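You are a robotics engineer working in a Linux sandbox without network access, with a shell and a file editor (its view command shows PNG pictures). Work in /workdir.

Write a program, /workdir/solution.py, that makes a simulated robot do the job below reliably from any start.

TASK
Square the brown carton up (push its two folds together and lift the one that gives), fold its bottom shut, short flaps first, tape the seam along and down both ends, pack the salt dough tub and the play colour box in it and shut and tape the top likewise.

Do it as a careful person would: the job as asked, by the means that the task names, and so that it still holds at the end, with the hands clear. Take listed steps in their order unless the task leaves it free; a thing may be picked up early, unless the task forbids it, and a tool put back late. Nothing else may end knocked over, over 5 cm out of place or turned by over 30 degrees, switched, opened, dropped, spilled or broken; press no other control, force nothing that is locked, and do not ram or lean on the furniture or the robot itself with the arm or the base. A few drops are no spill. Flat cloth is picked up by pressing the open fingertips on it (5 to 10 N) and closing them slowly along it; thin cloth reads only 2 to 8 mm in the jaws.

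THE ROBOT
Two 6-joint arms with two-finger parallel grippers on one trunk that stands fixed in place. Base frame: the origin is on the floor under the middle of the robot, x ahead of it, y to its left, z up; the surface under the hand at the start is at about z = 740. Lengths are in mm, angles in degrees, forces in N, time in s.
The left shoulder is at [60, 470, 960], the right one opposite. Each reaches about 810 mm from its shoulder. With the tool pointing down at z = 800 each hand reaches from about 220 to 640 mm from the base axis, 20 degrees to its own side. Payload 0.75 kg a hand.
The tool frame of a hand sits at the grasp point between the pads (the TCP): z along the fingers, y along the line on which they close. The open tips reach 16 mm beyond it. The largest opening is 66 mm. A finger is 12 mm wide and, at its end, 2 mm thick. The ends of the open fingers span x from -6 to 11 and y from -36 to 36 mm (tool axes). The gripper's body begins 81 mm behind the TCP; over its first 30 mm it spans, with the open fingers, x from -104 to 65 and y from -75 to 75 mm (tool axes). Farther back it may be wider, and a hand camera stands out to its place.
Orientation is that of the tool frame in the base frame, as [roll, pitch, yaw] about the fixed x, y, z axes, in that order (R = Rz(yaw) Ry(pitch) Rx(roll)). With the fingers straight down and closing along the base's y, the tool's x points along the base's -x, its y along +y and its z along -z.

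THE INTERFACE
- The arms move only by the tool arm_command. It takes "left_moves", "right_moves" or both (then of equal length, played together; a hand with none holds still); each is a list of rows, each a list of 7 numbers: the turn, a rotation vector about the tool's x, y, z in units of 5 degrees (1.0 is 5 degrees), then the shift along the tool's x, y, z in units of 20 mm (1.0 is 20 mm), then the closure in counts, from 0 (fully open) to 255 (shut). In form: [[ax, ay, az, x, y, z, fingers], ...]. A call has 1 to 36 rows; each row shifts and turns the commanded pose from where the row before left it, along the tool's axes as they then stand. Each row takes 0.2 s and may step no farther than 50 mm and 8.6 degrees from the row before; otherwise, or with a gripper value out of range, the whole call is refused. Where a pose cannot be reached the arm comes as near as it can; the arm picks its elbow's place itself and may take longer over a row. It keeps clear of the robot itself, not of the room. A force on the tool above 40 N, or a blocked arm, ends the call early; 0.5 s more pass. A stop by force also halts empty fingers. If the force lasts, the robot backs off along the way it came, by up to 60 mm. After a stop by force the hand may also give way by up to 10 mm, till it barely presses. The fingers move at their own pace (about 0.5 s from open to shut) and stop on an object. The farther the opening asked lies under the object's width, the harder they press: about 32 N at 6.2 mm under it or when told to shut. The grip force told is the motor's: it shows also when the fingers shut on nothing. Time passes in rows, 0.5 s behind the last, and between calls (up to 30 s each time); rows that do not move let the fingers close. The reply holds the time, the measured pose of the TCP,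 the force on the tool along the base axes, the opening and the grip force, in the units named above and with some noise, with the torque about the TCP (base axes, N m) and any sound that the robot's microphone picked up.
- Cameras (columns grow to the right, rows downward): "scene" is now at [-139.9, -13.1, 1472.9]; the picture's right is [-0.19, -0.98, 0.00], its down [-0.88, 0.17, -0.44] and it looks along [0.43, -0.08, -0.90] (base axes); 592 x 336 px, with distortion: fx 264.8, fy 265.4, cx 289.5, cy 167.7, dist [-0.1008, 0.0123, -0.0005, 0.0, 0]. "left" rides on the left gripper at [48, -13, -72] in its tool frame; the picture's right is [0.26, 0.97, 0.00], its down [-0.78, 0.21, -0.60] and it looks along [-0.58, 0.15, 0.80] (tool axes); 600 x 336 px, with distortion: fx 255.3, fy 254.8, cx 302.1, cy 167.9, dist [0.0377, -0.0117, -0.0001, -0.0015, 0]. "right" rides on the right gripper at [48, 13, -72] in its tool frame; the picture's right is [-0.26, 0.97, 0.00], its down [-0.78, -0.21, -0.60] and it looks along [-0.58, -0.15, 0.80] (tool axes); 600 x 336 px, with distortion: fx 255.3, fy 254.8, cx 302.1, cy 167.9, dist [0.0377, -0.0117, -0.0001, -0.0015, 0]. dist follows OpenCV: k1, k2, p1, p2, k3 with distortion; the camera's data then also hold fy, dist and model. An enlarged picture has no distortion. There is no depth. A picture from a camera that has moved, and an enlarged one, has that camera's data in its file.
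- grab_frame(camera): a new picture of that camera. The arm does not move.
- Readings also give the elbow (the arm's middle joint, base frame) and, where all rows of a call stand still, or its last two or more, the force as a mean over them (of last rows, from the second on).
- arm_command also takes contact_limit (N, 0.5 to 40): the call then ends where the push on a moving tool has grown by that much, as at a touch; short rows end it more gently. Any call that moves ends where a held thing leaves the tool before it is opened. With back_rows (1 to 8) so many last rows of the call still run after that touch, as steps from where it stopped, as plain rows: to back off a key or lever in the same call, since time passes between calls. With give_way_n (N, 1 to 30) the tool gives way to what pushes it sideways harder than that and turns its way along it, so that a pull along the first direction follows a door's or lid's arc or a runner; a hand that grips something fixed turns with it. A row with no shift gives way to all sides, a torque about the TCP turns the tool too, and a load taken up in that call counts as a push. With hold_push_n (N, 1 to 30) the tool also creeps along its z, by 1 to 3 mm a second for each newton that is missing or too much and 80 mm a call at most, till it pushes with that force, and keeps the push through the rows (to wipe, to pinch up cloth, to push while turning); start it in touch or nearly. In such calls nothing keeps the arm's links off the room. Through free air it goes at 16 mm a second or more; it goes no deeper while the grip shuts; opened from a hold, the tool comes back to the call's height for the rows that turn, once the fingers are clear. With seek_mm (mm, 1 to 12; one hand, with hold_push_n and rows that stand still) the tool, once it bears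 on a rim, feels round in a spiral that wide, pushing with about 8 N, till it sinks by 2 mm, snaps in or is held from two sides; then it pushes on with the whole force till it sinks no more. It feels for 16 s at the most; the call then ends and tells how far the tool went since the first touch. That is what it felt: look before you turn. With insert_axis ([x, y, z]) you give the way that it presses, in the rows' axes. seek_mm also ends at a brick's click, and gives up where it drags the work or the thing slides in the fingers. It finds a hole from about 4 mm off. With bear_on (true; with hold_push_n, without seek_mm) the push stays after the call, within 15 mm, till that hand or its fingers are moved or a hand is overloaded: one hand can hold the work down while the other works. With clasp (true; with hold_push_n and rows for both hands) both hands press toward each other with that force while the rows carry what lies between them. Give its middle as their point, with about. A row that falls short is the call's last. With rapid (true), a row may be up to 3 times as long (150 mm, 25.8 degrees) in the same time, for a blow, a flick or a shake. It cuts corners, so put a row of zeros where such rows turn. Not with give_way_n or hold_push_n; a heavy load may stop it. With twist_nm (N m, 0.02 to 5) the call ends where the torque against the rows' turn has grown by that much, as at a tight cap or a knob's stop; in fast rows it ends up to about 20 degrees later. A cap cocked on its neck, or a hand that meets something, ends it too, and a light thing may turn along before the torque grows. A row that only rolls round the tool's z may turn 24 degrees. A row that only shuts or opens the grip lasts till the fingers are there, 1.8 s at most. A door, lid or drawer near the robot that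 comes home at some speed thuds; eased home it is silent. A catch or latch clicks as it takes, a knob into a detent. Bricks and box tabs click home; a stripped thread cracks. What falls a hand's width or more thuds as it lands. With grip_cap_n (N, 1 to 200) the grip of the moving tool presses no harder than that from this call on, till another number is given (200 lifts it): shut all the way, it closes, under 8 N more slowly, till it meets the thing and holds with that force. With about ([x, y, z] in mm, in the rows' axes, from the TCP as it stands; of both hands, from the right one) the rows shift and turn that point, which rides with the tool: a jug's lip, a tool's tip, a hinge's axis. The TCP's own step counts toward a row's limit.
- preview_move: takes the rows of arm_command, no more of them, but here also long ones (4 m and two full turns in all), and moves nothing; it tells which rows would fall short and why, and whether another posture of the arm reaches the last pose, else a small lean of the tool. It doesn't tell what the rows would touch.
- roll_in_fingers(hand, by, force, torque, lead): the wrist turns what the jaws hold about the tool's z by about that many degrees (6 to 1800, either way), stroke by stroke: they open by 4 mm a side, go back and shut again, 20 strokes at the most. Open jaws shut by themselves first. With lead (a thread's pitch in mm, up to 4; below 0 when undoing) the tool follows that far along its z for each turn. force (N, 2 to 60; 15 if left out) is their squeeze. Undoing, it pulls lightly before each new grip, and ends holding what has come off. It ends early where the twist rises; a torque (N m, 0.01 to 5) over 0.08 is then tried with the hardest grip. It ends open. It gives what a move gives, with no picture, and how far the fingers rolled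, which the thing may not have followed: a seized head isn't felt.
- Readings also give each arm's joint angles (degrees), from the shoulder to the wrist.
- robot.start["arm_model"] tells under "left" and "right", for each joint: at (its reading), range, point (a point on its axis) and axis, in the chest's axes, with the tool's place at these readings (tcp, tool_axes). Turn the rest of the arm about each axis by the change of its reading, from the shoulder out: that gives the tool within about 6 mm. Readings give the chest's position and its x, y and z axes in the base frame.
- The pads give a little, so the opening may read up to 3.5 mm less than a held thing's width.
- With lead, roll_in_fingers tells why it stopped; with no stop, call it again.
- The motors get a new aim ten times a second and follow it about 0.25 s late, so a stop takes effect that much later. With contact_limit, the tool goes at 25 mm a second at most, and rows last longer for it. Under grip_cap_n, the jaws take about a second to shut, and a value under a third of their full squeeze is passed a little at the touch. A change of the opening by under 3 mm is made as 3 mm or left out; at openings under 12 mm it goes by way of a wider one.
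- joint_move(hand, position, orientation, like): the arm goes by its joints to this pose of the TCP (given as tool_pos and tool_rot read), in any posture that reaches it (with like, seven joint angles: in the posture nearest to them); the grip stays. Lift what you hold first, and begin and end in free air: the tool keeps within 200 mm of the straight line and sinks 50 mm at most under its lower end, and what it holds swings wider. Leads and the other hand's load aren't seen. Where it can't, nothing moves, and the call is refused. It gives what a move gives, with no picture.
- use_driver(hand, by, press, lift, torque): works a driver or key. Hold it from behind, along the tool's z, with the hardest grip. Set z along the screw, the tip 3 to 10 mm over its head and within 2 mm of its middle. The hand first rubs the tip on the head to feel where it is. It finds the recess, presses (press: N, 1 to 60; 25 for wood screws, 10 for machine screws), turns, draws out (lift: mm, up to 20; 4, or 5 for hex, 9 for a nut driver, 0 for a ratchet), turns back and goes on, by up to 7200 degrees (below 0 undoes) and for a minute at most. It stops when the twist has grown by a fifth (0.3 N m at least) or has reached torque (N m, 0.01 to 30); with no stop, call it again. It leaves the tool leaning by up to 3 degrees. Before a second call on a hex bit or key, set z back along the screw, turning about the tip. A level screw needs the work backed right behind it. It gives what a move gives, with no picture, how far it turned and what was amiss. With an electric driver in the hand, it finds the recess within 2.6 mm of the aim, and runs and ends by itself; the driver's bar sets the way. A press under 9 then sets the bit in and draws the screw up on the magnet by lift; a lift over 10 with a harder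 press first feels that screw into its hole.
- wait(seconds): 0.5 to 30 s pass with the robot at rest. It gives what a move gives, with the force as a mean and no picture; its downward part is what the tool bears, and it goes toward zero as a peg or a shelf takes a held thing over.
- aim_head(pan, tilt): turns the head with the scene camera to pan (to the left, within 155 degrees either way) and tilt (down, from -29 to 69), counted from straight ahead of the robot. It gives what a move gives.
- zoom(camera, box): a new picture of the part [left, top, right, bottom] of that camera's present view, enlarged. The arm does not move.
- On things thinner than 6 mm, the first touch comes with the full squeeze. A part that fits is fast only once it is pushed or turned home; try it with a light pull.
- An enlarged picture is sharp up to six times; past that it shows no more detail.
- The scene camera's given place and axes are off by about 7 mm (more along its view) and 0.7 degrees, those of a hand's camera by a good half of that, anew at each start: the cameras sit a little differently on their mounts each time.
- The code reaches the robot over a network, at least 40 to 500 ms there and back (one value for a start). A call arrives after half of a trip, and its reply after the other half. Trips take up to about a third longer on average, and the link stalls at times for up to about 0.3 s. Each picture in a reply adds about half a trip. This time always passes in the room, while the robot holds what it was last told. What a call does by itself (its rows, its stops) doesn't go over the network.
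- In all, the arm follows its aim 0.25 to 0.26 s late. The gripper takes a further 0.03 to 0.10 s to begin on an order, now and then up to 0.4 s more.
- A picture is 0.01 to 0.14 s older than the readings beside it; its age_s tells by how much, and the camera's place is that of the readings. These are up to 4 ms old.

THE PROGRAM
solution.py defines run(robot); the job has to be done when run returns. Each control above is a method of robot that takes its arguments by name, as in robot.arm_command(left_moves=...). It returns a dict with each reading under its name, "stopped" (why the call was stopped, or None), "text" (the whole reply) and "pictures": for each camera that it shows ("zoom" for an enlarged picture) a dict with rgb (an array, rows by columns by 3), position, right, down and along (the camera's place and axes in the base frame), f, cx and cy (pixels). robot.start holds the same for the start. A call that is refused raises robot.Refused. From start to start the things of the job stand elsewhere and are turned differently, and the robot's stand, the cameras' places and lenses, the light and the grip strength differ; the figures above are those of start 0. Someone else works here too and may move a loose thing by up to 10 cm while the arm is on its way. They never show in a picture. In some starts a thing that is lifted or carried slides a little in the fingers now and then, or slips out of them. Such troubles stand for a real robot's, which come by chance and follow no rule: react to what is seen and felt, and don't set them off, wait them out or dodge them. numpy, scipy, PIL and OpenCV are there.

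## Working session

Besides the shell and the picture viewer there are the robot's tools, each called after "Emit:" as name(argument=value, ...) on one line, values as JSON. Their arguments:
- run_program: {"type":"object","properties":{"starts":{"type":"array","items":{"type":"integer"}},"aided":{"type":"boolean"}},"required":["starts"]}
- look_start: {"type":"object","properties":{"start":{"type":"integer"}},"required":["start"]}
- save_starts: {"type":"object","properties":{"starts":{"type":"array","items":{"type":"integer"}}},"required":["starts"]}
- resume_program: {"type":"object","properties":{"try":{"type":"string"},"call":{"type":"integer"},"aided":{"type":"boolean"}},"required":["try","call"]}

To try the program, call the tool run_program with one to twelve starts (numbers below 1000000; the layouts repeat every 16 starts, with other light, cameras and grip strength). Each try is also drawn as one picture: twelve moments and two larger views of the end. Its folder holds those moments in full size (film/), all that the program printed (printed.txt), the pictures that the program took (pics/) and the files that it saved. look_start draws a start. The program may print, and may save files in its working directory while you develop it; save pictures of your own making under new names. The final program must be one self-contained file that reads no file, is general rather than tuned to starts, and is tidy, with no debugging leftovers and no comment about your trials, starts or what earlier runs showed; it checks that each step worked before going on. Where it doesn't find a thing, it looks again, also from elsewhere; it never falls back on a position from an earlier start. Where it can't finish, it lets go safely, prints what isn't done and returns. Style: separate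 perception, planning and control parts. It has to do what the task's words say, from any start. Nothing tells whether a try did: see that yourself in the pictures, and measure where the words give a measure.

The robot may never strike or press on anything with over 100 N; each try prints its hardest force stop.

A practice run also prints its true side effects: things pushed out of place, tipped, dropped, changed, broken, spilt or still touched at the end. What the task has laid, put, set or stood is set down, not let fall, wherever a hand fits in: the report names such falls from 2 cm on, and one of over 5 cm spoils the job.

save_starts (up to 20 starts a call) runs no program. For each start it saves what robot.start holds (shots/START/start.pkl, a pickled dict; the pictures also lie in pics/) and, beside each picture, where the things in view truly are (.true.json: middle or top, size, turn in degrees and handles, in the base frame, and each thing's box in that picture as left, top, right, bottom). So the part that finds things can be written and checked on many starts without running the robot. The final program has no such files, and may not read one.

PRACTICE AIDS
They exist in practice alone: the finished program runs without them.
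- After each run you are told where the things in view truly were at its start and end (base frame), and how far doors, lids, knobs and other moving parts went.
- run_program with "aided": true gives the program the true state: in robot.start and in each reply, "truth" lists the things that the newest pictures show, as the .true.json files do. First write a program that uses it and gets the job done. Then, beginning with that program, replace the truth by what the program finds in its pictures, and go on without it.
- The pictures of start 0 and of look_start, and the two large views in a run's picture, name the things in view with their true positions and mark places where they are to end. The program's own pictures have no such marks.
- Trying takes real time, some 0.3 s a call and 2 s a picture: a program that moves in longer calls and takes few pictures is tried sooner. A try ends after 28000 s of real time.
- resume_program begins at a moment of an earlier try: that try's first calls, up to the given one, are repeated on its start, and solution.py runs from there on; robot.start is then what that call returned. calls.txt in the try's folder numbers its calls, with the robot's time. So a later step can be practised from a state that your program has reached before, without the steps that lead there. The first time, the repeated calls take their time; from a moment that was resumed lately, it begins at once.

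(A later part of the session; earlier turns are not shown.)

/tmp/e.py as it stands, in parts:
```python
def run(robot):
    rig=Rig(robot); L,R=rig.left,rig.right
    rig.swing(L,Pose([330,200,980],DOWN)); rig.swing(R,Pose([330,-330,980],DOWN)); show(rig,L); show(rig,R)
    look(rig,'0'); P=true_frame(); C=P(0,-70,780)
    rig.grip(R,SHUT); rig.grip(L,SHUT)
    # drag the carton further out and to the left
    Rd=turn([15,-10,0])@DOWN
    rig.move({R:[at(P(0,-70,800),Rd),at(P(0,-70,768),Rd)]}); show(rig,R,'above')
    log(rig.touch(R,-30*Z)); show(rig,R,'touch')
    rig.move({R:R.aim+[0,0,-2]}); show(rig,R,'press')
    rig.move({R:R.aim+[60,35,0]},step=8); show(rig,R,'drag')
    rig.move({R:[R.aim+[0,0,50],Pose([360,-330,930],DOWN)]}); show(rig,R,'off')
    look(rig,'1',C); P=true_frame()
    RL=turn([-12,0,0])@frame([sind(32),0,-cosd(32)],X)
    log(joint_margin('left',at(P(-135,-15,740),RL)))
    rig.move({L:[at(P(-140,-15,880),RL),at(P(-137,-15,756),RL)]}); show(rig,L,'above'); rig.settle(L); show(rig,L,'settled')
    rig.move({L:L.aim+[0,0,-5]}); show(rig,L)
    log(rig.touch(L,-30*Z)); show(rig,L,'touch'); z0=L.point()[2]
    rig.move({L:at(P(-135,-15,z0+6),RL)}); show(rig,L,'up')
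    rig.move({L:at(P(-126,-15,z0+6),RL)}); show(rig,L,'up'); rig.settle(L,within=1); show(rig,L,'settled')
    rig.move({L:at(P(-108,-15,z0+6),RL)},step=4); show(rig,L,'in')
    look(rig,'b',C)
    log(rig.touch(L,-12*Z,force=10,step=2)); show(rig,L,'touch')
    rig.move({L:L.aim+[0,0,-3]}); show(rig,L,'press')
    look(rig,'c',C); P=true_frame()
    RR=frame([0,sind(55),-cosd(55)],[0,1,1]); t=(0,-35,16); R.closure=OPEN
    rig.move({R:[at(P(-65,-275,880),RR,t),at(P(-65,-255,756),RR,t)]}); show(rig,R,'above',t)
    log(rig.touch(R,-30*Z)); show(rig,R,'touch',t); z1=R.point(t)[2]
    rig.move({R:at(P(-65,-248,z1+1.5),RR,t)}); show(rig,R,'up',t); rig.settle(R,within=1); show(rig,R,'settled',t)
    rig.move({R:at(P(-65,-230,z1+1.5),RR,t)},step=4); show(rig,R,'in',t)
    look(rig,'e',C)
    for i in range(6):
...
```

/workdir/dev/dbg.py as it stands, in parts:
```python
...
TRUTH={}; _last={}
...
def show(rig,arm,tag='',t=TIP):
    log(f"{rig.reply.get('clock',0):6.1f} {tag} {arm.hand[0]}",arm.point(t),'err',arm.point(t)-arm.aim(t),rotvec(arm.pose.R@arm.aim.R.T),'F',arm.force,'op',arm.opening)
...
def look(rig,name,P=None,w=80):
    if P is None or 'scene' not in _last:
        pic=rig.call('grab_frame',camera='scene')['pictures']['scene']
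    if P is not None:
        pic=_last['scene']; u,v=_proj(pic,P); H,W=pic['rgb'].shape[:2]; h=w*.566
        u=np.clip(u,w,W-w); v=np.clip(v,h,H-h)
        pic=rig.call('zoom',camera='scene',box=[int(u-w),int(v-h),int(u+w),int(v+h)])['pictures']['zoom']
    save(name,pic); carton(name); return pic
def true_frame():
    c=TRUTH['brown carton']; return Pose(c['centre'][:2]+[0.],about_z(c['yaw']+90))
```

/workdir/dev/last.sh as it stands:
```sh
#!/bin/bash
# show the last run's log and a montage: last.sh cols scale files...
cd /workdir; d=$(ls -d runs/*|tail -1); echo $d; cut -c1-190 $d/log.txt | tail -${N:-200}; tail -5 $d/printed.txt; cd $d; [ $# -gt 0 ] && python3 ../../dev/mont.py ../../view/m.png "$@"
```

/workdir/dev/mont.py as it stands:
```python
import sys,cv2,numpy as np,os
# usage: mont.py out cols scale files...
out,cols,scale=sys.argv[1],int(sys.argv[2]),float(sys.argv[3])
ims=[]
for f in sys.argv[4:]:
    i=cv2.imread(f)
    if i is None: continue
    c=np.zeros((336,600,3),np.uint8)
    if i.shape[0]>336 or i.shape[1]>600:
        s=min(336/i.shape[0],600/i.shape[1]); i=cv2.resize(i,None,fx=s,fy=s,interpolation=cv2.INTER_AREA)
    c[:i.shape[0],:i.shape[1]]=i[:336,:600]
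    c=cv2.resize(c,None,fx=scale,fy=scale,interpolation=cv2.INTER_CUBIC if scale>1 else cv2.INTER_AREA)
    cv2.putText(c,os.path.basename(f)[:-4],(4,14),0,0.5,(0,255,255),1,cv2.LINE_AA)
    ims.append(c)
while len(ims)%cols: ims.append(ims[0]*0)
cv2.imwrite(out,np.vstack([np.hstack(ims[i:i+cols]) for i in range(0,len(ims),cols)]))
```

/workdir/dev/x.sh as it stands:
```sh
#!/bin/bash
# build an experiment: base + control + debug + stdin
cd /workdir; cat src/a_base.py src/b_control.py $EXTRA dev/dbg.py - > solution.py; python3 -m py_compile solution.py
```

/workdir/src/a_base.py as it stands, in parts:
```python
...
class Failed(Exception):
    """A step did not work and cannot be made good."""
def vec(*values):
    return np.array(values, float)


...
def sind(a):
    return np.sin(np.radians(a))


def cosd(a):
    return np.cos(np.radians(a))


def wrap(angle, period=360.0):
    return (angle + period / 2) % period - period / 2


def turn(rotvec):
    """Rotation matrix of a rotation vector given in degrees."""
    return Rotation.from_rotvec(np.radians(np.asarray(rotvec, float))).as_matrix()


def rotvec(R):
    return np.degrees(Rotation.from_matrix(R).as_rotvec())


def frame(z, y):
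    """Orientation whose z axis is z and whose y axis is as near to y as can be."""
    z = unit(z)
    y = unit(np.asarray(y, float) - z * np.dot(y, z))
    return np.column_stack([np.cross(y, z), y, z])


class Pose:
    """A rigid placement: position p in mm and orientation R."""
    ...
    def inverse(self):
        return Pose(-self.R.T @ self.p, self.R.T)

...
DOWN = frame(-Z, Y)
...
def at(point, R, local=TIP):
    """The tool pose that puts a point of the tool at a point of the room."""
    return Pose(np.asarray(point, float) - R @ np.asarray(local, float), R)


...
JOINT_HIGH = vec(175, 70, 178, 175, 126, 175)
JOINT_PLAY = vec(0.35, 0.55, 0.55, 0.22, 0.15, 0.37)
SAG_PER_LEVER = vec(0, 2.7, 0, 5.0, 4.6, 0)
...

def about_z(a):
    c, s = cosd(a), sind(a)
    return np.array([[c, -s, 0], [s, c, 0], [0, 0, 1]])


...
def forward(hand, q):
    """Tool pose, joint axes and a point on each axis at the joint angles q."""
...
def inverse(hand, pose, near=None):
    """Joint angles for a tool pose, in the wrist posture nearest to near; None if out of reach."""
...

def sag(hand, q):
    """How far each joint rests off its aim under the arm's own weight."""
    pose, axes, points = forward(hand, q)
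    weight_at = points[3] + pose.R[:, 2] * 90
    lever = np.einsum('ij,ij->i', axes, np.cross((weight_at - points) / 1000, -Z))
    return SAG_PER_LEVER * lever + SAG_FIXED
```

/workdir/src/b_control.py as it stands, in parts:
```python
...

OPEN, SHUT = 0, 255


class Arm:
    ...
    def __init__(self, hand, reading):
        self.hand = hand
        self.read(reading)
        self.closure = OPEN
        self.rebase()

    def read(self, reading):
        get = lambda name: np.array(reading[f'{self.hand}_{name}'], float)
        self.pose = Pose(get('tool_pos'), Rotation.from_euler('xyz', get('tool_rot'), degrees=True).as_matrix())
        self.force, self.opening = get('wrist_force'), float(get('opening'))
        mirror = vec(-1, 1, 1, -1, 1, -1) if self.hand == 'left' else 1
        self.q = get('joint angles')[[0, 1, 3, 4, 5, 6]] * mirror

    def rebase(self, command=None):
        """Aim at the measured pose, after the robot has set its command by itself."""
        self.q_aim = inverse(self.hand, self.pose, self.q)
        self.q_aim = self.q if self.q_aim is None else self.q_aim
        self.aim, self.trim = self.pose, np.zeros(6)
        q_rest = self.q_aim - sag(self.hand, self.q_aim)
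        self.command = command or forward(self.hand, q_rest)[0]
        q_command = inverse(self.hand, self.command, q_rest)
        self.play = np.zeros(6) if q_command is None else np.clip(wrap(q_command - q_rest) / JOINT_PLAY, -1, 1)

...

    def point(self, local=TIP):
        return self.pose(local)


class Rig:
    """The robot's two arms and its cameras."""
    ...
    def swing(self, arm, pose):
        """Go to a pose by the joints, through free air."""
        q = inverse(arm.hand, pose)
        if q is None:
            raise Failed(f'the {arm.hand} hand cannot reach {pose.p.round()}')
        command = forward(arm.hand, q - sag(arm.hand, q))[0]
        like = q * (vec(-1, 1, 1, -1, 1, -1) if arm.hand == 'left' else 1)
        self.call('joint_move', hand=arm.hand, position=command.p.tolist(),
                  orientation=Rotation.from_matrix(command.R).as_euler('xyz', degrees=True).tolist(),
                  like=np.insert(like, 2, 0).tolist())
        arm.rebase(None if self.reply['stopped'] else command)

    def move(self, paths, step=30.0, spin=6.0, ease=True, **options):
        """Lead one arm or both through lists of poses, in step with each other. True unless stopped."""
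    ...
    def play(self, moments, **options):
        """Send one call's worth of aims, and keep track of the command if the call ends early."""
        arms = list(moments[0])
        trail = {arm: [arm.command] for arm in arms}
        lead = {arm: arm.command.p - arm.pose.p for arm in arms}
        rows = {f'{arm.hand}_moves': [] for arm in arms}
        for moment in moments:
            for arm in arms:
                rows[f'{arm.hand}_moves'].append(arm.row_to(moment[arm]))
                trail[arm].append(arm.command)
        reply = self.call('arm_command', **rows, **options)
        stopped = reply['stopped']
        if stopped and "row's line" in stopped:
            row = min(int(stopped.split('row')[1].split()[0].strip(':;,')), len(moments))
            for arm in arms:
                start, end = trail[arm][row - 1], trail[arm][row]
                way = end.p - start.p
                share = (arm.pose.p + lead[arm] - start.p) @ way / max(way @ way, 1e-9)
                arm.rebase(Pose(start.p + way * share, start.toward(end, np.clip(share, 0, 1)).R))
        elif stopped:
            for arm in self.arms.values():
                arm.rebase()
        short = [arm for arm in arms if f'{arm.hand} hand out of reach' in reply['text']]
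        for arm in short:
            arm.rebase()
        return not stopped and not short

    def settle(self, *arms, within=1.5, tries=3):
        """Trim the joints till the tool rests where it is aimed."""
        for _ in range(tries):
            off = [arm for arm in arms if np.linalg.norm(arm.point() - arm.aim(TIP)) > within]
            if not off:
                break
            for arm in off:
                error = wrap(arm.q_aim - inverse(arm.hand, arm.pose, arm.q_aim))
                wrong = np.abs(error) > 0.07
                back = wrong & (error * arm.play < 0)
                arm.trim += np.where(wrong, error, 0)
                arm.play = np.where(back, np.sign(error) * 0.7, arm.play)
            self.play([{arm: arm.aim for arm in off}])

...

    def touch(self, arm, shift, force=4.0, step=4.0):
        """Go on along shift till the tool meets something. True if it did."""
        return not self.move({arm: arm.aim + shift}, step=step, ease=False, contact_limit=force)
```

```bash
cd /workdir; python3 - <<'EOF'
s=open('src/a_base.py').read()
a=s.index('JOINT_PLAY ='); b=s.index('\n\ndef about_z')
s=s[:a]+'''STIFFNESS = vec(85, 300, 250, 200, 200, 15) * np.pi / 180
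PLAY_FIXED, PLAY_PER_LEVER = vec(0.32, 0.19, 0.55, 0.2, 0.15, 0.36), vec(0, 1.55, 0, 0, 0, 0)
SAG_PER_LEVER = vec(0, 3.05, 2.0, 4.8, 2.0, 0)
MASS_SHARES = np.array([[0, 0.35, 0, 0, 0, 0], [0, 0.25, 0.5, 0, 0, 0], [0, 0.4, 0.5, 1, 1, 0]])
'''+s[b:]
a=s.index('def sag(')
s=s[:a]+'''def yielding(hand, q, push):
    """How far each joint trails its command: by load when the tool exerts push, and by friction."""
    pose, axes, points = forward(hand, q)
    moment = lambda place, force: np.einsum('ij,ij->i', axes, np.cross((place - points) / 1000, force))
    masses = points[2], points[3], points[3] + pose.R[:, 2] * 100
    lever = sum(share * moment(place, -Z) for share, place in zip(MASS_SHARES, masses))
    return moment(pose.p, push) / STIFFNESS - SAG_PER_LEVER * lever, PLAY_FIXED + PLAY_PER_LEVER * np.abs(lever)
'''
open('src/a_base.py','w').write(s)
s=open('src/b_control.py').read()
a=s.index('    def rebase(self'); b=s.index('    def point(')
s=s[:a]+'''    def felt_command(self):
        """Where the command must stand, to judge by the measured pose and the motors' force."""
        q = self.measured_joints()
        return forward(self.hand, q + yielding(self.hand, q, RESTING_FORCE - self.force)[0])[0]

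    def measured_joints(self):
        q = inverse(self.hand, self.pose, self.q)
        return self.q if q is None else q

    def rebase(self, command=None):
        """Aim at the measured pose, after the robot has set its command by itself."""
        self.aim, self.q_aim, self.trim = self.pose, self.measured_joints(), np.zeros(6)
        self.command = command or self.felt_command()
        lead, friction = yielding(self.hand, self.q_aim, self.push)
        q_command = inverse(self.hand, self.command, self.q_aim)
        self.play = np.zeros(6) if q_command is None else np.clip(wrap(q_command - self.q_aim - lead) / friction, -1, 1)

    def row_to(self, aim):
        """One row that brings the tool to aim, allowing for load and friction in the joints."""
        q = inverse(self.hand, aim, self.q_aim)
        if q is None:
            raise Failed(f'the {self.hand} hand cannot reach {aim.p.round()}')
        self.play = np.clip(self.play + wrap(q - self.q_aim) / 0.15, -1, 1)
        self.aim, self.q_aim = aim, q
        lead, friction = yielding(self.hand, q, self.push)
        step = self.command.inverse() * forward(self.hand, q + lead + friction * self.play + self.trim)[0]
        shift, spin = step.p, rotvec(step.R)
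        shift = shift * min(1, 49.5 / max(np.linalg.norm(shift), 1e-9))
        spin = spin * min(1, 8.5 / max(np.linalg.norm(spin), 1e-9))
        self.command = self.command * Pose(shift, turn(spin))
        return [*map(float, spin / 5), *map(float, shift / 20), int(self.closure)]

'''+s[b:]
s=s.replace("OPEN, SHUT = 0, 255","OPEN, SHUT = 0, 255\nRESTING_FORCE = vec(0, 0, -1.7)")
s=s.replace("self.closure = OPEN\n","self.closure, self.push = OPEN, np.zeros(3)\n")
s=s.replace("q - sag(arm.hand, q))[0]","q + yielding(arm.hand, q, arm.push)[0])[0]")
s=s.replace("        lead = {arm: arm.command.p - arm.pose.p for arm in arms}\n","")
s=s.replace("arm.pose.p + lead[arm] - start.p","arm.felt_command().p - start.p")
s=s.replace("wrap(arm.q_aim - inverse(arm.hand, arm.pose, arm.q_aim))","wrap(arm.q_aim - arm.measured_joints())")
s=s.replace('''    def touch(self''','''    def press(self, arm, push):
        """Stand still and exert this force."""
        arm.push = np.array(push, float)
        return self.move({arm: [arm.aim, arm.aim]})

    def touch(self''')
open('src/b_control.py','w').write(s)
e=open('/tmp/e.py').read()
e=e.replace("rig.move({R:R.aim+[0,0,-2]})","rig.press(R,-9*Z)").replace("rig.move({R:[R.aim+[0,0,50]","R.push=0*Z; rig.move({R:[R.aim+[0,0,50]").replace("rig.move({L:L.aim+[0,0,-3]})","rig.press(L,-14*Z)").replace("[60,35,0]","[65,35,0]")
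open('/tmp/e.py','w').write(e)
EOF
dev/x.sh < /tmp/e.py
```

```text
(no output)
```

Emit:
run_program(starts=[12], aided=true)

```text
start 12: the program ran to its end; ended at 56 s after 47 calls; force stops 0; side effects: parcel front bottom is still touched; picture: runs/018_start12/film.png
truly, at the start (base frame, mm): brown carton middle [403.0, 5.0, 742.0], turned -90.0 degrees; salt dough tub middle [442.0, 196.0, 771.0], turned 13.0 degrees; brown carton inside top [361.0, 5.0, 813.0], turned -90.0 degrees; play colour box middle [466.0, 296.0, 765.0], turned -91.0 degrees; brown carton back bottom flap middle [319.0, -135.0, 751.0], turned to 0.0 degrees (shut 90.0, open 0.0); brown carton back wall middle [403.0, -135.0, 751.0], turned to 178.0 degrees (shut 90.0, open 0.0); brown carton front bottom flap middle [319.0, 5.0, 742.0], turned to 0.0 degrees (shut 90.0, open 0.0); brown carton left bottom flap middle [323.0, 35.0, 748.0], turned to 0.0 degrees (shut 90.0, open 0.0); brown carton back top flap middle [487.0, -135.0, 751.0], turned to 0.0 degrees (shut 90.0, open 0.0); brown carton left wall middle [403.0, 35.0, 748.0], turned to 2.0 degrees (shut 90.0, open 0.0); brown carton front top flap middle [487.0, 5.0, 742.0], turned to 0.0 degrees (shut 90.0, open 0.0); brown carton left top flap middle [483.0, 35.0, 748.0], turned to 0.0 degrees (shut 90.0, open 0.0); pin cap middle [423.0, 450.0, 749.0], turned 90.0 degrees; press piston middle [528.0, 445.0, 777.0], turned 90.0 degrees; noodle die middle [328.0, 450.0, 747.0], turned 90.0 degrees; red tape gun middle [442.0, -371.0, 769.0], turned 10.0 degrees
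truly, at the end (base frame, mm): brown carton middle [477.0, 42.0, 742.0], turned -93.0 degrees; salt dough tub middle [442.0, 196.0, 771.0], turned 13.0 degrees; brown carton inside top [435.0, 44.0, 814.0], turned -93.0 degrees; play colour box middle [466.0, 296.0, 765.0], turned -91.0 degrees; brown carton front bottom flap middle [394.0, 46.0, 742.0], turned to -0.1 degrees (shut 90.0, open 0.0); brown carton left bottom flap middle [399.0, 75.0, 748.0], turned to 0.0 degrees (shut 90.0, open 0.0); brown carton back bottom flap middle [387.0, -94.0, 751.0], turned to 0.0 degrees (shut 90.0, open 0.0); brown carton right bottom flap middle [390.0, -124.0, 744.0], turned to -0.0 degrees (shut 90.0, open 0.0); brown carton left wall middle [479.0, 72.0, 748.0], turned to 2.0 degrees (shut 90.0, open 0.0); brown carton back wall middle [471.0, -98.0, 751.0], turned to 178.0 degrees (shut 90.0, open 0.0); brown carton back top flap middle [555.0, -102.0, 751.0], turned to 0.0 degrees (shut 90.0, open 0.0); brown carton front top flap middle [561.0, 38.0, 742.0], turned to 0.1 degrees (shut 90.0, open 0.0); brown carton left top flap middle [559.0, 68.0, 748.0], turned to 0.0 degrees (shut 90.0, open 0.0); red tape gun middle [442.0, -371.0, 769.0], turned 10.0 degrees; carton leaflet middle [767.0, -65.0, 873.0], turned -90.0 degrees; noodle die middle [328.0, 450.0, 747.0], turned 90.0 degrees
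truly, parts that move: brown carton back bottom flap turns from 90 (shut) to 0 (open) degrees: 0 at the start, 0 to 0 on the way, 0 at the end; brown carton back wall turns from 90 (shut) to 0 (open) degrees: 178 at the start, 175.1 to 178 on the way, 178 at the end; brown carton front bottom flap turns from 90 (shut) to 0 (open) degrees: 0 at the start, -0.1 to 0.1 on the way, -0.1 at the end; brown carton left bottom flap turns from 90 (shut) to 0 (open) degrees: 0 at the start, 0 to 0 on the way, 0 at the end; brown carton back top flap turns from 90 (shut) to 0 (open) degrees: 0 at the start, 0 to 0 on the way, 0 at the end; brown carton left wall turns from 90 (shut) to 0 (open) degrees: 2 at the start, 2 to 4.9 on the way, 2 at the end; brown carton front top flap turns from 90 (shut) to 0 (open) degrees: 0 at the start, 0 to 0.1 on the way, 0.1 at the end; brown carton left top flap turns from 90 (shut) to 0 (open) degrees: 0 at the start, 0 to 0 on the way, 0 at the end
```

```bash
cd /workdir; dev/last.sh 3 1 1.png c.png e.png f1.png f3.png f5.png
```

```text
runs/018_start12
   2.7  l [332.6 199.2 962.5] err [-0.2  0.2 -0.7] [-0.1 -0.1  0. ] F [ 7.2 -5.3  1.4] op 66.0
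   2.7  r [ 331.6 -327.3  964. ] err [0. 0. 0.] [0. 0. 0.] F [7.1 3.9 1.7] op 66.0
   T 0 ([403.0, 5.0, 742.0], -90.0, 0) bbf=0 btf=0 bw=178 fbf=0 ftf=0 lbf=0 ltf=0 lw=2
   8.7 above r [402.5 -65.9 766.9] err [-0.5 -0.9 -1.1] [-0.   0.3  0.1] F [-0.2 -1.1  3.4] op 0.0
True
  10.6 touch r [402.6 -65.9 751.2] err [0. 0. 0.] [0. 0. 0.] F [0.2 1.1 0.8] op 0.0
  11.5 press r [402.  -66.3 751.2] err [-0.6 -0.4 -0. ] [-0.2  0.2  0.1] F [-3.7 -3.6  5.9] op 0.0
  14.1 drag r [467.2 -29.  750.1] err [-0.3  1.9 -1.1] [0.  0.1 0. ] F [-11.   -8.3   9.6] op 0.0
  17.7 off r [ 361.9 -330.2  914.8] err [ 1.9 -0.2  0.8] [ 0.5 -0.5 -0.1] F [ 7.1  5.5 -1.2] op 0.0
   T 1 ([466.0, 43.0, 742.0], -89.0, 0) bbf=0 btf=0 bw=178 fbf=0 ftf=0 lbf=0 ltf=0 lw=2 rbf=-0
29.082846209643094
  22.8 above l [330.   26.4 752.1] err [ 0.7  0.8 -3.9] [ 0.3  0.4 -0.4] F [-2.9  6.   3.5] op 0.0
  25.3 settled l [329.6  26.1 756.7] err [0.3 0.5 0.7] [-0.1 -0.   0.1] F [ 2.1 -6.8 -5.5] op 0.0
  26.1  l [329.4  26.9 752.3] err [0.1 1.3 1.3] [-0.   0.1  0.2] F [-1.6  3.7  4.7] op 0.0
True
  27.8 touch l [331.   24.1 742.7] err [0. 0. 0.] [0. 0. 0.] F [ 0.4  0.3 -0.3] op 0.0
  28.6 up l [331.9  26.6 747.5] err [ 0.6  1.  -1.2] [ 0.4  0.2 -0.2] F [ 2.6 -8.3 -6.1] op 0.0
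  29.4 up l [341.6  27.6 747.1] err [ 1.3  1.8 -1.6] [-0.   0.1  0.2] F [-4.1  8.1  3.4] op 0.0
  31.8 settled l [341.1  28.1 748.7] err [0.8 2.3 0. ] [ 0.3 -0.1  0.4] F [-3.3  7.2  2.6] op 0.0
  33.4 in l [358.6  25.5 749.9] err [ 0.4 -0.6  1.3] [ 0.2 -0.2  0.3] F [-4.4  8.1  3.9] op 0.0
   T b ([474.0, 43.0, 742.0], -92.0, 0) bbf=0 btf=0 bw=178 fbf=0 ftf=0 lbf=0 ltf=0 lw=2 rbf=-0
True
  35.5 touch l [361.6  22.9 745.8] err [0. 0. 0.] [0. 0. 0.] F [-0.3  0.4  0.3] op 0.0
  36.5 press l [361.6  23.1 745.5] err [-0.   0.2 -0.2] [ 0.4  0.1 -0.5] F [ 0.  -2.9  9. ] op 0.0
   T c ([477.0, 42.0, 742.0], -93.0, 0) bbf=0 btf=0 bw=178 fbf=-0 ftf=0 lbf=0 ltf=0 lw=2 rbf=-0
  40.4 above r [ 404.  -205.4  756.2] err [5.2 3.8 0.2] [ 0.4 -0.5 -0.5] F [-5.  -2.1  4.4] op 66.0
True
  42.7 touch r [ 404.4 -204.8  733.4] err [0. 0. 0.] [0. 0. 0.] F [-1.4 -1.  -0.2] op 65.3
  43.4 up r [ 403.3 -200.6  733.8] err [ 4.2  1.7 -1.1] [ 0.3 -0.5 -0.5] F [ 6.1 -0.2 -6.7] op 66.0
  45.9 settled r [ 400.1 -202.3  735.6] err [ 1.  -0.   0.8] [ 0.1 -0.3  0.2] F [ 6.5  2.7 -7.1] op 66.0
  47.5 in r [ 402.6 -186.2  735.4] err [ 2.5 -1.9  0.5] [-0.2 -0.2 -0.5] F [-5.5 -4.2  5.1] op 66.0
   T e ([477.0, 42.0, 742.0], -93.0, 0) bbf=0 btf=0 bw=178 fbf=-0 ftf=0 lbf=0 ltf=0 lw=2 rbf=-0
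  48.5 up r [ 400.7 -186.9  742.8] err [ 0.6 -3.1 -1.9] [-0.4  0.  -0.3] F [ 5.5  0.7 -8.2] op 66.0
   T f0 ([477.0, 42.0, 742.0], -93.0, 0) bbf=0 btf=0 bw=175 fbf=-0 ftf=0 lbf=0 ltf=0 lw=5 rbf=-0
  50.0 up r [ 401.  -183.5  761.4] err [ 0.8 -2.5 -1.2] [-0.2 -0.1 -0.3] F [ 6.2  2.1 -7.6] op 66.0
   T f1 ([477.0, 42.0, 742.0], -93.0, 0) bbf=0 btf=0 bw=178 fbf=-0 ftf=0 lbf=0 ltf=0 lw=2 rbf=-0
  51.5 up r [ 400.5 -178.9  779. ] err [ 0.  -3.2 -1. ] [-0.2  0.1 -0.2] F [ 3.2 -0.3 -6. ] op 66.0
   T f2 ([477.0, 42.0, 742.0], -93.0, 0) bbf=0 btf=0 bw=178 fbf=-0 ftf=0 lbf=0 ltf=0 lw=2 rbf=-0
  53.0 up r [ 403.2 -170.9  796.5] err [ 2.3 -2.9  0.1] [-0.3 -0.1 -0.5] F [-0.4 -1.3 -5.7] op 66.0
   T f3 ([477.0, 42.0, 742.0], -93.0, 0) bbf=0 btf=0 bw=178 fbf=-0 ftf=0 lbf=0 ltf=0 lw=2 rbf=-0
  54.5 up r [ 403.1 -161.   812. ] err [ 1.7 -2.8  0.4] [-0.3 -0.1 -0.4] F [-0.8 -0.8 -6.3] op 66.0
   T f4 ([477.0, 42.0, 742.0], -93.0, 0) bbf=0 btf=0 bw=178 fbf=-0 ftf=0 lbf=0 ltf=0 lw=2 rbf=-0
  56.0 up r [ 404.4 -148.8  825.6] err [ 2.4 -2.5  0.3] [-0.2 -0.3 -0.6] F [ 1.8 -0.8 -5.8] op 66.0
   T f5 ([477.0, 42.0, 742.0], -93.0, 0) bbf=0 btf=0 bw=178 fbf=-0 ftf=0 lbf=0 ltf=0 lw=2 rbf=-0
```

View /workdir/view/m.png

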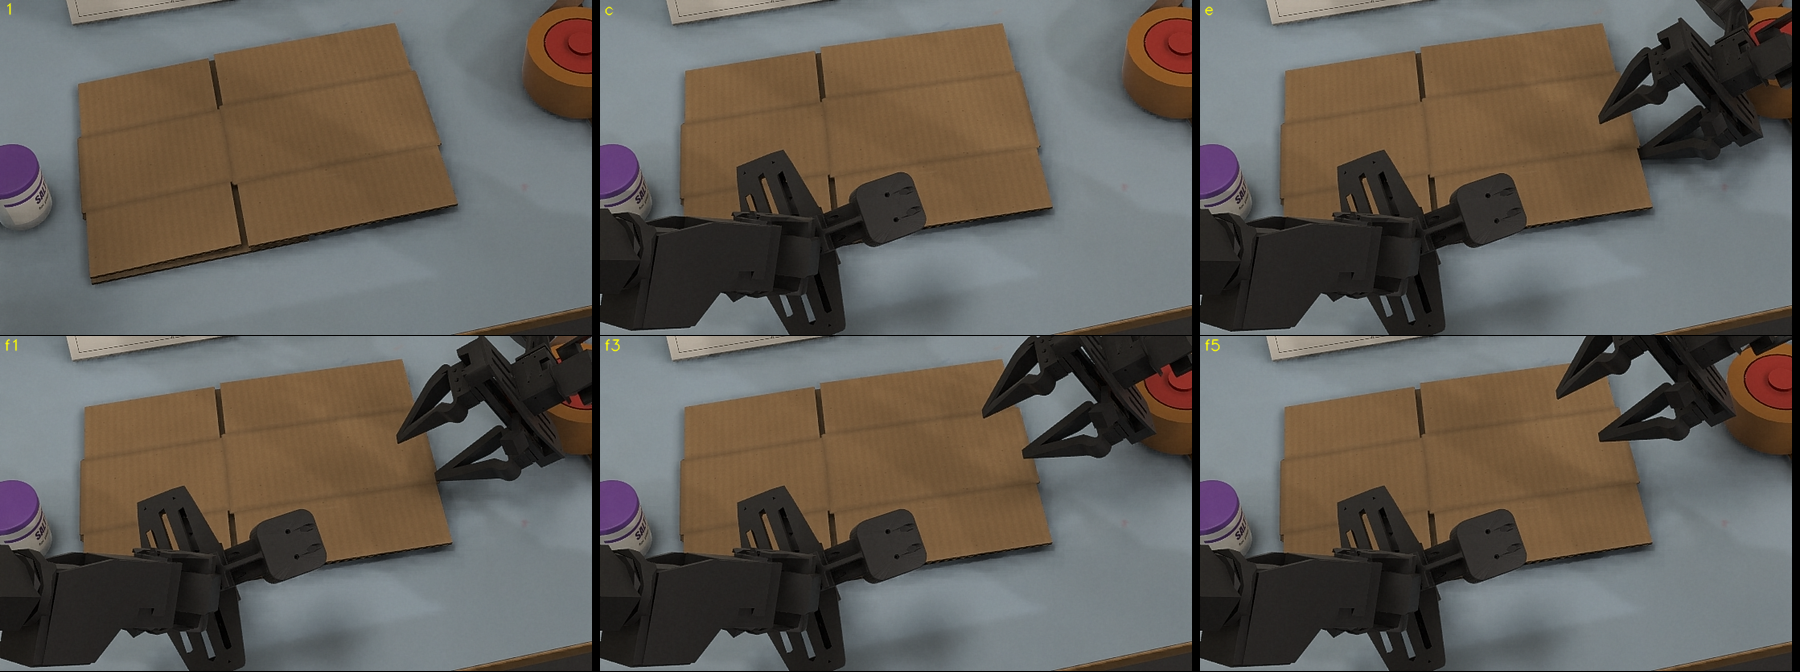

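```bash
cd /workdir; sed -n '22,40p' runs/018_start12/calls.txt | tr '\n' ';'; sed -i 's/self.closure, self.push = OPEN, np.zeros(3)/self.closure, self.push = OPEN if self.opening > 60 else SHUT, np.zeros(3)/' src/b_control.py; dev/x.sh <<'EOF'
def run(robot):
    rig=Rig(robot); L,R=rig.left,rig.right
    look(rig,'0'); P=true_frame(); C=P(0,-40,790)
    RR=frame([0,sind(55),-cosd(55)],[0,1,1]); t=(0,-35,16); z1=733.4
    show(rig,R,'start',t); show(rig,L)
    rig.move({R:at(P(-65,-224,z1+3),RR,t)},step=4); show(rig,R,'in',t)
    look(rig,'e',C)
    for i in range(9):
        th=4+i*4 if i<5 else 20+(i-4)*10
        r=124 if i==0 else 120
        rig.move({R:at(P(-65,-100-r*cosd(th),z1+r*sind(th)),RR,t)},step=5); show(rig,R,'up',t)
        look(rig,'f%d'%i,C)
    rig.move({R:R.aim+[0,-60,0]},step=8)
    look(rig,'g',C)
    robot.wait(seconds=5); look(rig,'h',C)
EOF
```

```text
22 31.8 s arm_command;23 33.4 s arm_command;24 33.5 s zoom;25 35.5 s arm_command;26 36.5 s arm_command;27 36.6 s zoom;28 40.4 s arm_command;29 42.7 s arm_command;30 43.4 s arm_command;31 44.3 s arm_command;32 45.1 s arm_command;33 45.9 s arm_command;34 47.5 s arm_command;35 47.5 s zoom;36 48.5 s arm_command;37 48.6 s zoom;38 50.0 s arm_command;39 50.1 s zoom;40 51.5 s arm_command;
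```

Emit:
resume_program(try="018_start12", call=35, aided=true)

```text
start 12: the program ran to its end; ended at 69 s after 25 calls; force stops 0; side effects: none; picture: runs/019_start12/film.png
truly, at the start (base frame, mm): brown carton middle [403.0, 5.0, 742.0], turned -90.0 degrees; salt dough tub middle [442.0, 196.0, 771.0], turned 13.0 degrees; brown carton inside top [361.0, 5.0, 813.0], turned -90.0 degrees; play colour box middle [466.0, 296.0, 765.0], turned -91.0 degrees; brown carton back bottom flap middle [319.0, -135.0, 751.0], turned to 0.0 degrees (shut 90.0, open 0.0); brown carton back wall middle [403.0, -135.0, 751.0], turned to 178.0 degrees (shut 90.0, open 0.0); brown carton front bottom flap middle [319.0, 5.0, 742.0], turned to 0.0 degrees (shut 90.0, open 0.0); brown carton left bottom flap middle [323.0, 35.0, 748.0], turned to 0.0 degrees (shut 90.0, open 0.0); brown carton back top flap middle [487.0, -135.0, 751.0], turned to 0.0 degrees (shut 90.0, open 0.0); brown carton left wall middle [403.0, 35.0, 748.0], turned to 2.0 degrees (shut 90.0, open 0.0); brown carton front top flap middle [487.0, 5.0, 742.0], turned to 0.0 degrees (shut 90.0, open 0.0); brown carton left top flap middle [483.0, 35.0, 748.0], turned to 0.0 degrees (shut 90.0, open 0.0); pin cap middle [423.0, 450.0, 749.0], turned 90.0 degrees; press piston middle [528.0, 445.0, 777.0], turned 90.0 degrees; noodle die middle [328.0, 450.0, 747.0], turned 90.0 degrees; red tape gun middle [442.0, -371.0, 769.0], turned 10.0 degrees
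truly, at the end (base frame, mm): brown carton middle [479.0, 54.0, 742.0], turned -91.0 degrees; salt dough tub middle [442.0, 196.0, 771.0], turned 13.0 degrees; brown carton inside top [437.0, 54.0, 814.0], turned -91.0 degrees; play colour box middle [466.0, 296.0, 765.0], turned -91.0 degrees; brown carton front bottom flap middle [395.0, 55.0, 742.0], turned to -0.5 degrees (shut 90.0, open 0.0); brown carton left bottom flap middle [400.0, 88.0, 765.0], turned to 0.0 degrees (shut 90.0, open 0.0); brown carton back bottom flap middle [393.0, -80.0, 783.0], turned to 0.5 degrees (shut 90.0, open 0.0); brown carton right bottom flap middle [396.0, -113.0, 761.0], turned to 0.6 degrees (shut 90.0, open 0.0); brown carton left wall middle [480.0, 87.0, 765.0], turned to 15.6 degrees (shut 90.0, open 0.0); brown carton right wall middle [476.0, -115.0, 761.0], turned to 15.6 degrees (shut 90.0, open 0.0); brown carton back wall middle [477.0, -81.0, 783.0], turned to 164.4 degrees (shut 90.0, open 0.0); brown carton right top flap middle [556.0, -116.0, 761.0], turned to -0.0 degrees (shut 90.0, open 0.0); brown carton back top flap middle [560.0, -83.0, 783.0], turned to 0.0 degrees (shut 90.0, open 0.0); brown carton front top flap middle [563.0, 52.0, 742.0], turned to 0.5 degrees (shut 90.0, open 0.0); brown carton left top flap middle [560.0, 85.0, 764.0], turned to 0.0 degrees (shut 90.0, open 0.0); red tape gun middle [442.0, -371.0, 769.0], turned 10.0 degrees
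truly, parts that move: brown carton back bottom flap turns from 90 (shut) to 0 (open) degrees: 0 at the start, 0 to 0.5 on the way, 0.5 at the end; brown carton back wall turns from 90 (shut) to 0 (open) degrees: 178 at the start, 133.2 to 178 on the way, 164.4 at the end; brown carton front bottom flap turns from 90 (shut) to 0 (open) degrees: 0 at the start, -1.1 to 0.1 on the way, -0.5 at the end; brown carton left bottom flap turns from 90 (shut) to 0 (open) degrees: 0 at the start, 0 to 0 on the way, 0 at the end; brown carton back top flap turns from 90 (shut) to 0 (open) degrees: 0 at the start, 0 to 0 on the way, 0 at the end; brown carton left wall turns from 90 (shut) to 0 (open) degrees: 2 at the start, 2 to 46.8 on the way, 15.6 at the end; brown carton front top flap turns from 90 (shut) to 0 (open) degrees: 0 at the start, 0 to 0.5 on the way, 0.5 at the end; brown carton left top flap turns from 90 (shut) to 0 (open) degrees: 0 at the start, 0 to 0 on the way, 0 at the end
```

```bash
cd /workdir; dev/last.sh 3 1 e.png f1.png f4.png f8.png g.png h.png
```

```text
runs/019_start12
   T 0 ([477.0, 42.0, 742.0], -93.0, 0) bbf=0 btf=0 bw=178 fbf=-0 ftf=0 lbf=0 ltf=0 lw=2 rbf=-0
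   0.0 start r [ 402.6 -186.   735.4] err [0. 0. 0.] [0. 0. 0.] F [-5.3 -4.2  4.5] op 66.0
   0.0  l [361.5  22.8 745.9] err [0. 0. 0.] [0. 0. 0.] F [-0.3  0.7  1.4] op 0.0
  48.6 in r [ 401.4 -178.1  733.7] err [ 1.   0.2 -2.7] [-0.1  0.3 -0.1] F [-4.  -5.9  4.1] op 66.0
   T e ([477.0, 43.0, 742.0], -93.0, 0) bbf=0 btf=0 bw=177 fbf=-0 ftf=0 lbf=0 ltf=0 lw=3 rbf=-0
  49.7 up r [ 399.5 -176.8  737.9] err [-0.8  1.2 -4.2] [-0.   0.4  0. ] F [ 6.9  2.2 -8.2] op 66.0
   T f0 ([477.0, 43.0, 742.0], -93.0, 0) bbf=0 btf=0 bw=175 fbf=-0 ftf=0 lbf=0 ltf=0 lw=5 rbf=-0
  51.0 up r [ 398.7 -173.6  745.9] err [-1.9 -0.5 -4.2] [-0.2  0.9  0.3] F [-1.  -2.  -7.2] op 66.0
   T f1 ([477.0, 44.0, 742.0], -93.0, 0) bbf=0 btf=0 bw=171 fbf=-0 ftf=0 lbf=0 ltf=0 lw=9 rbf=0
  52.1 up r [ 400.8 -171.3  754.5] err [ 0.1  0.4 -3.9] [-0.   0.6  0.1] F [ 8.2  1.5 -8.8] op 66.0
   T f2 ([477.0, 45.0, 743.0], -92.0, 0) bbf=0 btf=0 bw=168 fbf=-1 ftf=0 lbf=0 ltf=0 lw=12 rbf=0
  53.2 up r [ 400.4 -169.7  762. ] err [-0.4 -0.  -4.5] [-0.   0.5 -0. ] F [  7.8  -0.3 -10. ] op 66.0
   T f3 ([477.0, 45.0, 745.0], -92.0, 1) bbf=0 btf=0 bw=166 fbf=-1 ftf=0 lbf=0 ltf=0 lw=14 rbf=1
  54.3 up r [ 399.4 -168.7  769. ] err [-1.5 -1.6 -5.5] [-0.2  1.  -0.1] F [ 2.1 -1.9 -8.2] op 66.0
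   T f4 ([477.0, 45.0, 750.0], -92.0, 3) bbf=0 btf=0 bw=164 fbf=-1 ftf=0 lbf=0 ltf=0 lw=16 rbf=1
  56.0 up r [ 401.8 -160.2  788.8] err [ 0.4 -2.  -4.6] [-0.2  0.7 -0.1] F [ 0.6 -2.3 -7.9] op 66.0
   T f5 ([477.0, 45.0, 745.0], -92.0, 1) bbf=0 btf=0 bw=153 fbf=-1 ftf=0 lbf=0 ltf=0 lw=27 rbf=1
  57.7 up r [ 402.5 -149.2  805.8] err [ 0.4 -3.  -4.7] [-0.4  0.6 -0.2] F [ 0.4 -2.7 -8.5] op 66.0
   T f6 ([477.0, 45.0, 745.0], -92.0, 1) bbf=0 btf=0 bw=145 fbf=-1 ftf=0 lbf=0 ltf=0 lw=35 rbf=1 rtf=-0
  59.4 up r [ 403.9 -134.7  821. ] err [ 1.1 -3.2 -4.3] [-0.2  0.4 -0.1] F [-0.1 -3.5 -7.4] op 66.0
   T f7 ([478.0, 45.0, 744.0], -92.0, 1) bbf=0 btf=0 bw=134 fbf=-1 ftf=0 lbf=0 ltf=0 lw=46 rbf=2 rtf=-0 rw=46
  61.1 up r [ 412.7 -127.8  828.1] err [  9.  -13.4  -9.3] [-0.9  0.5 -1.4] F [  1.1  -7.6 -10.2] op 66.0
   T f8 ([480.0, 50.0, 745.0], -91.0, 2) bbf=0 btf=0 bw=133 fbf=-0 ftf=0 lbf=0 ltf=0 lw=47 rbf=2 rtf=-0 rw=47
   T g ([479.0, 54.0, 742.0], -91.0, 0) bbf=0 btf=0 bw=164 fbf=-0 ftf=0 lbf=0 ltf=0 lw=16 rbf=1 rtf=-0 rw=16
   T h ([479.0, 54.0, 742.0], -91.0, 0) bbf=0 btf=0 bw=164 fbf=-0 ftf=0 lbf=0 ltf=0 lw=16 rbf=1 rtf=-0 rw=16
```

View /workdir/view/m.png

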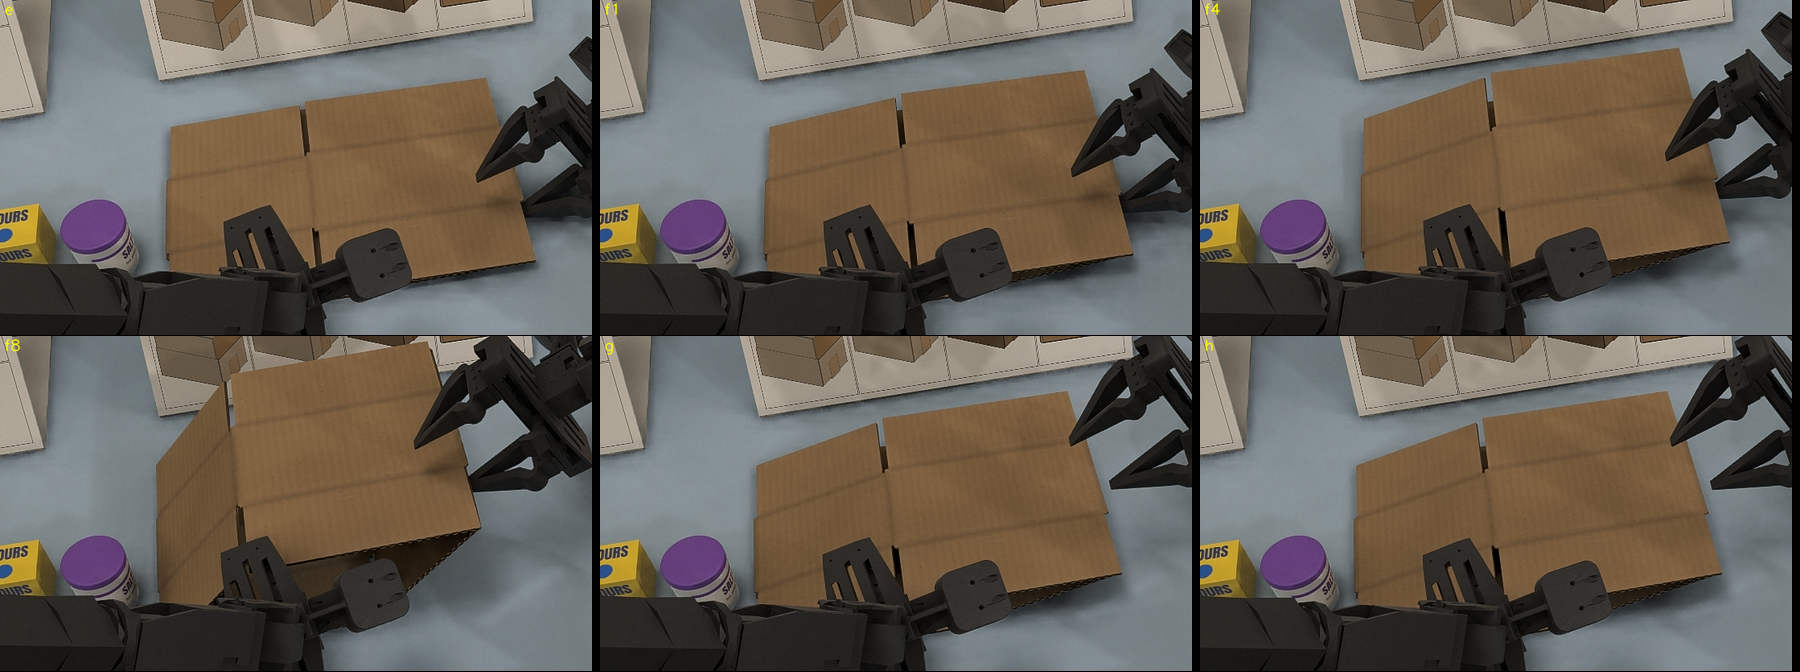

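```bash
cd /workdir
dev/x.sh <<'EOF'
def run(robot):
    rig=Rig(robot); L,R=rig.left,rig.right
    rig.swing(L,Pose([330,200,980],DOWN)); rig.swing(R,Pose([330,-330,980],DOWN))
    look(rig,'0'); P=true_frame(); C=P(0,-60,790)
    a=25; RL=turn([-a,0,0])@DOWN; RR=turn([a,0,0])@DOWN; tl=(0,33,16); tr=(0,-33,16); V=-20
    rig.move({L:[at(P(V,115,880),RL,tl),at(P(V,112,756),RL,tl)],R:[at(P(V,-255,880),RR,tr),at(P(V,-252,756),RR,tr)]})
    rig.touch(L,-30*Z); show(rig,L,'touch',tl); z0=L.point(tl)[2]
    rig.touch(R,-30*Z); show(rig,R,'touch',tr); z1=R.point(tr)[2]
    for k,(ha,hc,F) in enumerate([(2.8,7.7,15),(2.8,9,22),(1.5,7,22),(3.5,8.5,10)]):
        rig.move({L:at(P(V,110,z0+ha+3),RL,tl),R:at(P(V,-250,z1+hc+3),RR,tr)})
        rig.move({L:at(P(V,106,z0+ha),RL,tl),R:at(P(V,-246,z1+hc),RR,tr)},step=3); rig.settle(L,R,within=1)
        show(rig,L,'h',tl); show(rig,R,'h',tr)
        rig.move({L:at(P(V,96,z0+ha),RL,tl),R:at(P(V,-236,z1+hc),RR,tr)},step=2)
        show(rig,L,'in',tl); show(rig,R,'in',tr)
        for f in (.5,1):
            L.push=-Y*F*f; R.push=Y*F*f; rig.move({L:[L.aim]*2,R:[R.aim]*2}); show(rig,L,'push',tl); show(rig,R,'push',tr)
        look(rig,'a%d'%k,C)
        for i in range(3):
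            rig.move({R:R.aim+[0,.5+i,9]},step=2); show(rig,R,'up',tr); look(rig,'b%d%d'%(k,i),C)
        if TRUTH['brown carton left wall']['now']>5: break
        rig.move({R:R.aim+[0,-4.5,-27]},step=4)
        L.push=0*Y; R.push=0*Y; rig.move({L:L.aim+10*Y,R:R.aim-10*Y},step=3); look(rig,'c%d'%k,C); P=true_frame()
EOF
```

```text
(no output)
```

Emit:
run_program(starts=[12], aided=true)

```text
start 12: the program crashed; ended at 23 s after 22 calls; force stops 0; side effects: parcel left is still touched; picture: runs/020_start12/film.png
truly, at the start (base frame, mm): brown carton middle [403.0, 5.0, 742.0], turned -90.0 degrees; salt dough tub middle [442.0, 196.0, 771.0], turned 13.0 degrees; brown carton inside top [361.0, 5.0, 813.0], turned -90.0 degrees; play colour box middle [466.0, 296.0, 765.0], turned -91.0 degrees; brown carton back bottom flap middle [319.0, -135.0, 751.0], turned to 0.0 degrees (shut 90.0, open 0.0); brown carton back wall middle [403.0, -135.0, 751.0], turned to 178.0 degrees (shut 90.0, open 0.0); brown carton front bottom flap middle [319.0, 5.0, 742.0], turned to 0.0 degrees (shut 90.0, open 0.0); brown carton left bottom flap middle [323.0, 35.0, 748.0], turned to 0.0 degrees (shut 90.0, open 0.0); brown carton back top flap middle [487.0, -135.0, 751.0], turned to 0.0 degrees (shut 90.0, open 0.0); brown carton left wall middle [403.0, 35.0, 748.0], turned to 2.0 degrees (shut 90.0, open 0.0); brown carton front top flap middle [487.0, 5.0, 742.0], turned to 0.0 degrees (shut 90.0, open 0.0); brown carton left top flap middle [483.0, 35.0, 748.0], turned to 0.0 degrees (shut 90.0, open 0.0); pin cap middle [423.0, 450.0, 749.0], turned 90.0 degrees; press piston middle [528.0, 445.0, 777.0], turned 90.0 degrees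; noodle die middle [328.0, 450.0, 747.0], turned 90.0 degrees; red tape gun middle [442.0, -371.0, 769.0], turned 10.0 degrees
truly, at the end (base frame, mm): brown carton middle [395.0, -22.0, 744.0], turned -83.0 degrees; salt dough tub middle [442.0, 196.0, 771.0], turned 13.0 degrees; brown carton inside top [353.0, -28.0, 815.0], turned -83.0 degrees; play colour box middle [466.0, 296.0, 765.0], turned -91.0 degrees; brown carton left wall middle [391.0, 8.0, 751.0], turned to 2.0 degrees (shut 90.0, open 0.0); brown carton back wall middle [412.0, -161.0, 750.0], turned to 178.0 degrees (shut 90.0, open 0.0); brown carton back bottom flap middle [329.0, -171.0, 750.0], turned to 0.0 degrees (shut 90.0, open 0.0); brown carton left bottom flap middle [312.0, -2.0, 751.0], turned to 0.0 degrees (shut 90.0, open 0.0); brown carton front bottom flap middle [311.0, -32.0, 744.0], turned to -0.0 degrees (shut 90.0, open 0.0); brown carton left top flap middle [470.0, 18.0, 751.0], turned to 0.0 degrees (shut 90.0, open 0.0); brown carton back top flap middle [495.0, -150.0, 750.0], turned to 0.0 degrees (shut 90.0, open 0.0); brown carton front top flap middle [478.0, -11.0, 744.0], turned to -0.0 degrees (shut 90.0, open 0.0); red tape gun middle [442.0, -371.0, 769.0], turned 10.0 degrees; noodle die middle [328.0, 450.0, 747.0], turned 90.0 degrees; carton leaflet middle [767.0, -65.0, 873.0], turned -90.0 degrees; pin cap middle [423.0, 450.0, 749.0], turned 90.0 degrees
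truly, parts that move: brown carton back bottom flap turns from 90 (shut) to 0 (open) degrees: 0 at the start, 0 to 0 on the way, 0 at the end; brown carton back wall turns from 90 (shut) to 0 (open) degrees: 178 at the start, 178 to 178 on the way, 178 at the end; brown carton front bottom flap turns from 90 (shut) to 0 (open) degrees: 0 at the start, 0 to 0 on the way, -0 at the end; brown carton left bottom flap turns from 90 (shut) to 0 (open) degrees: 0 at the start, 0 to 0 on the way, 0 at the end; brown carton back top flap turns from 90 (shut) to 0 (open) degrees: 0 at the start, 0 to 0 on the way, 0 at the end; brown carton left wall turns from 90 (shut) to 0 (open) degrees: 2 at the start, 2 to 2 on the way, 2 at the end; brown carton front top flap turns from 90 (shut) to 0 (open) degrees: 0 at the start, 0 to 0 on the way, -0 at the end; brown carton left top flap turns from 90 (shut) to 0 (open) degrees: 0 at the start, 0 to 0 on the way, 0 at the end
Traceback (most recent call last):
  File "solution.py", line 381, in run
    L.push=0*Y; R.push=0*Y; rig.move({L:L.aim+10*Y,R:R.aim-10*Y},step=3); look(rig,'c%d'%k,C); P=true_frame()
                                                     ~~~~~^~~~~
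TypeError: unsupported operand type(s) for -: 'Pose' and 'float'
```

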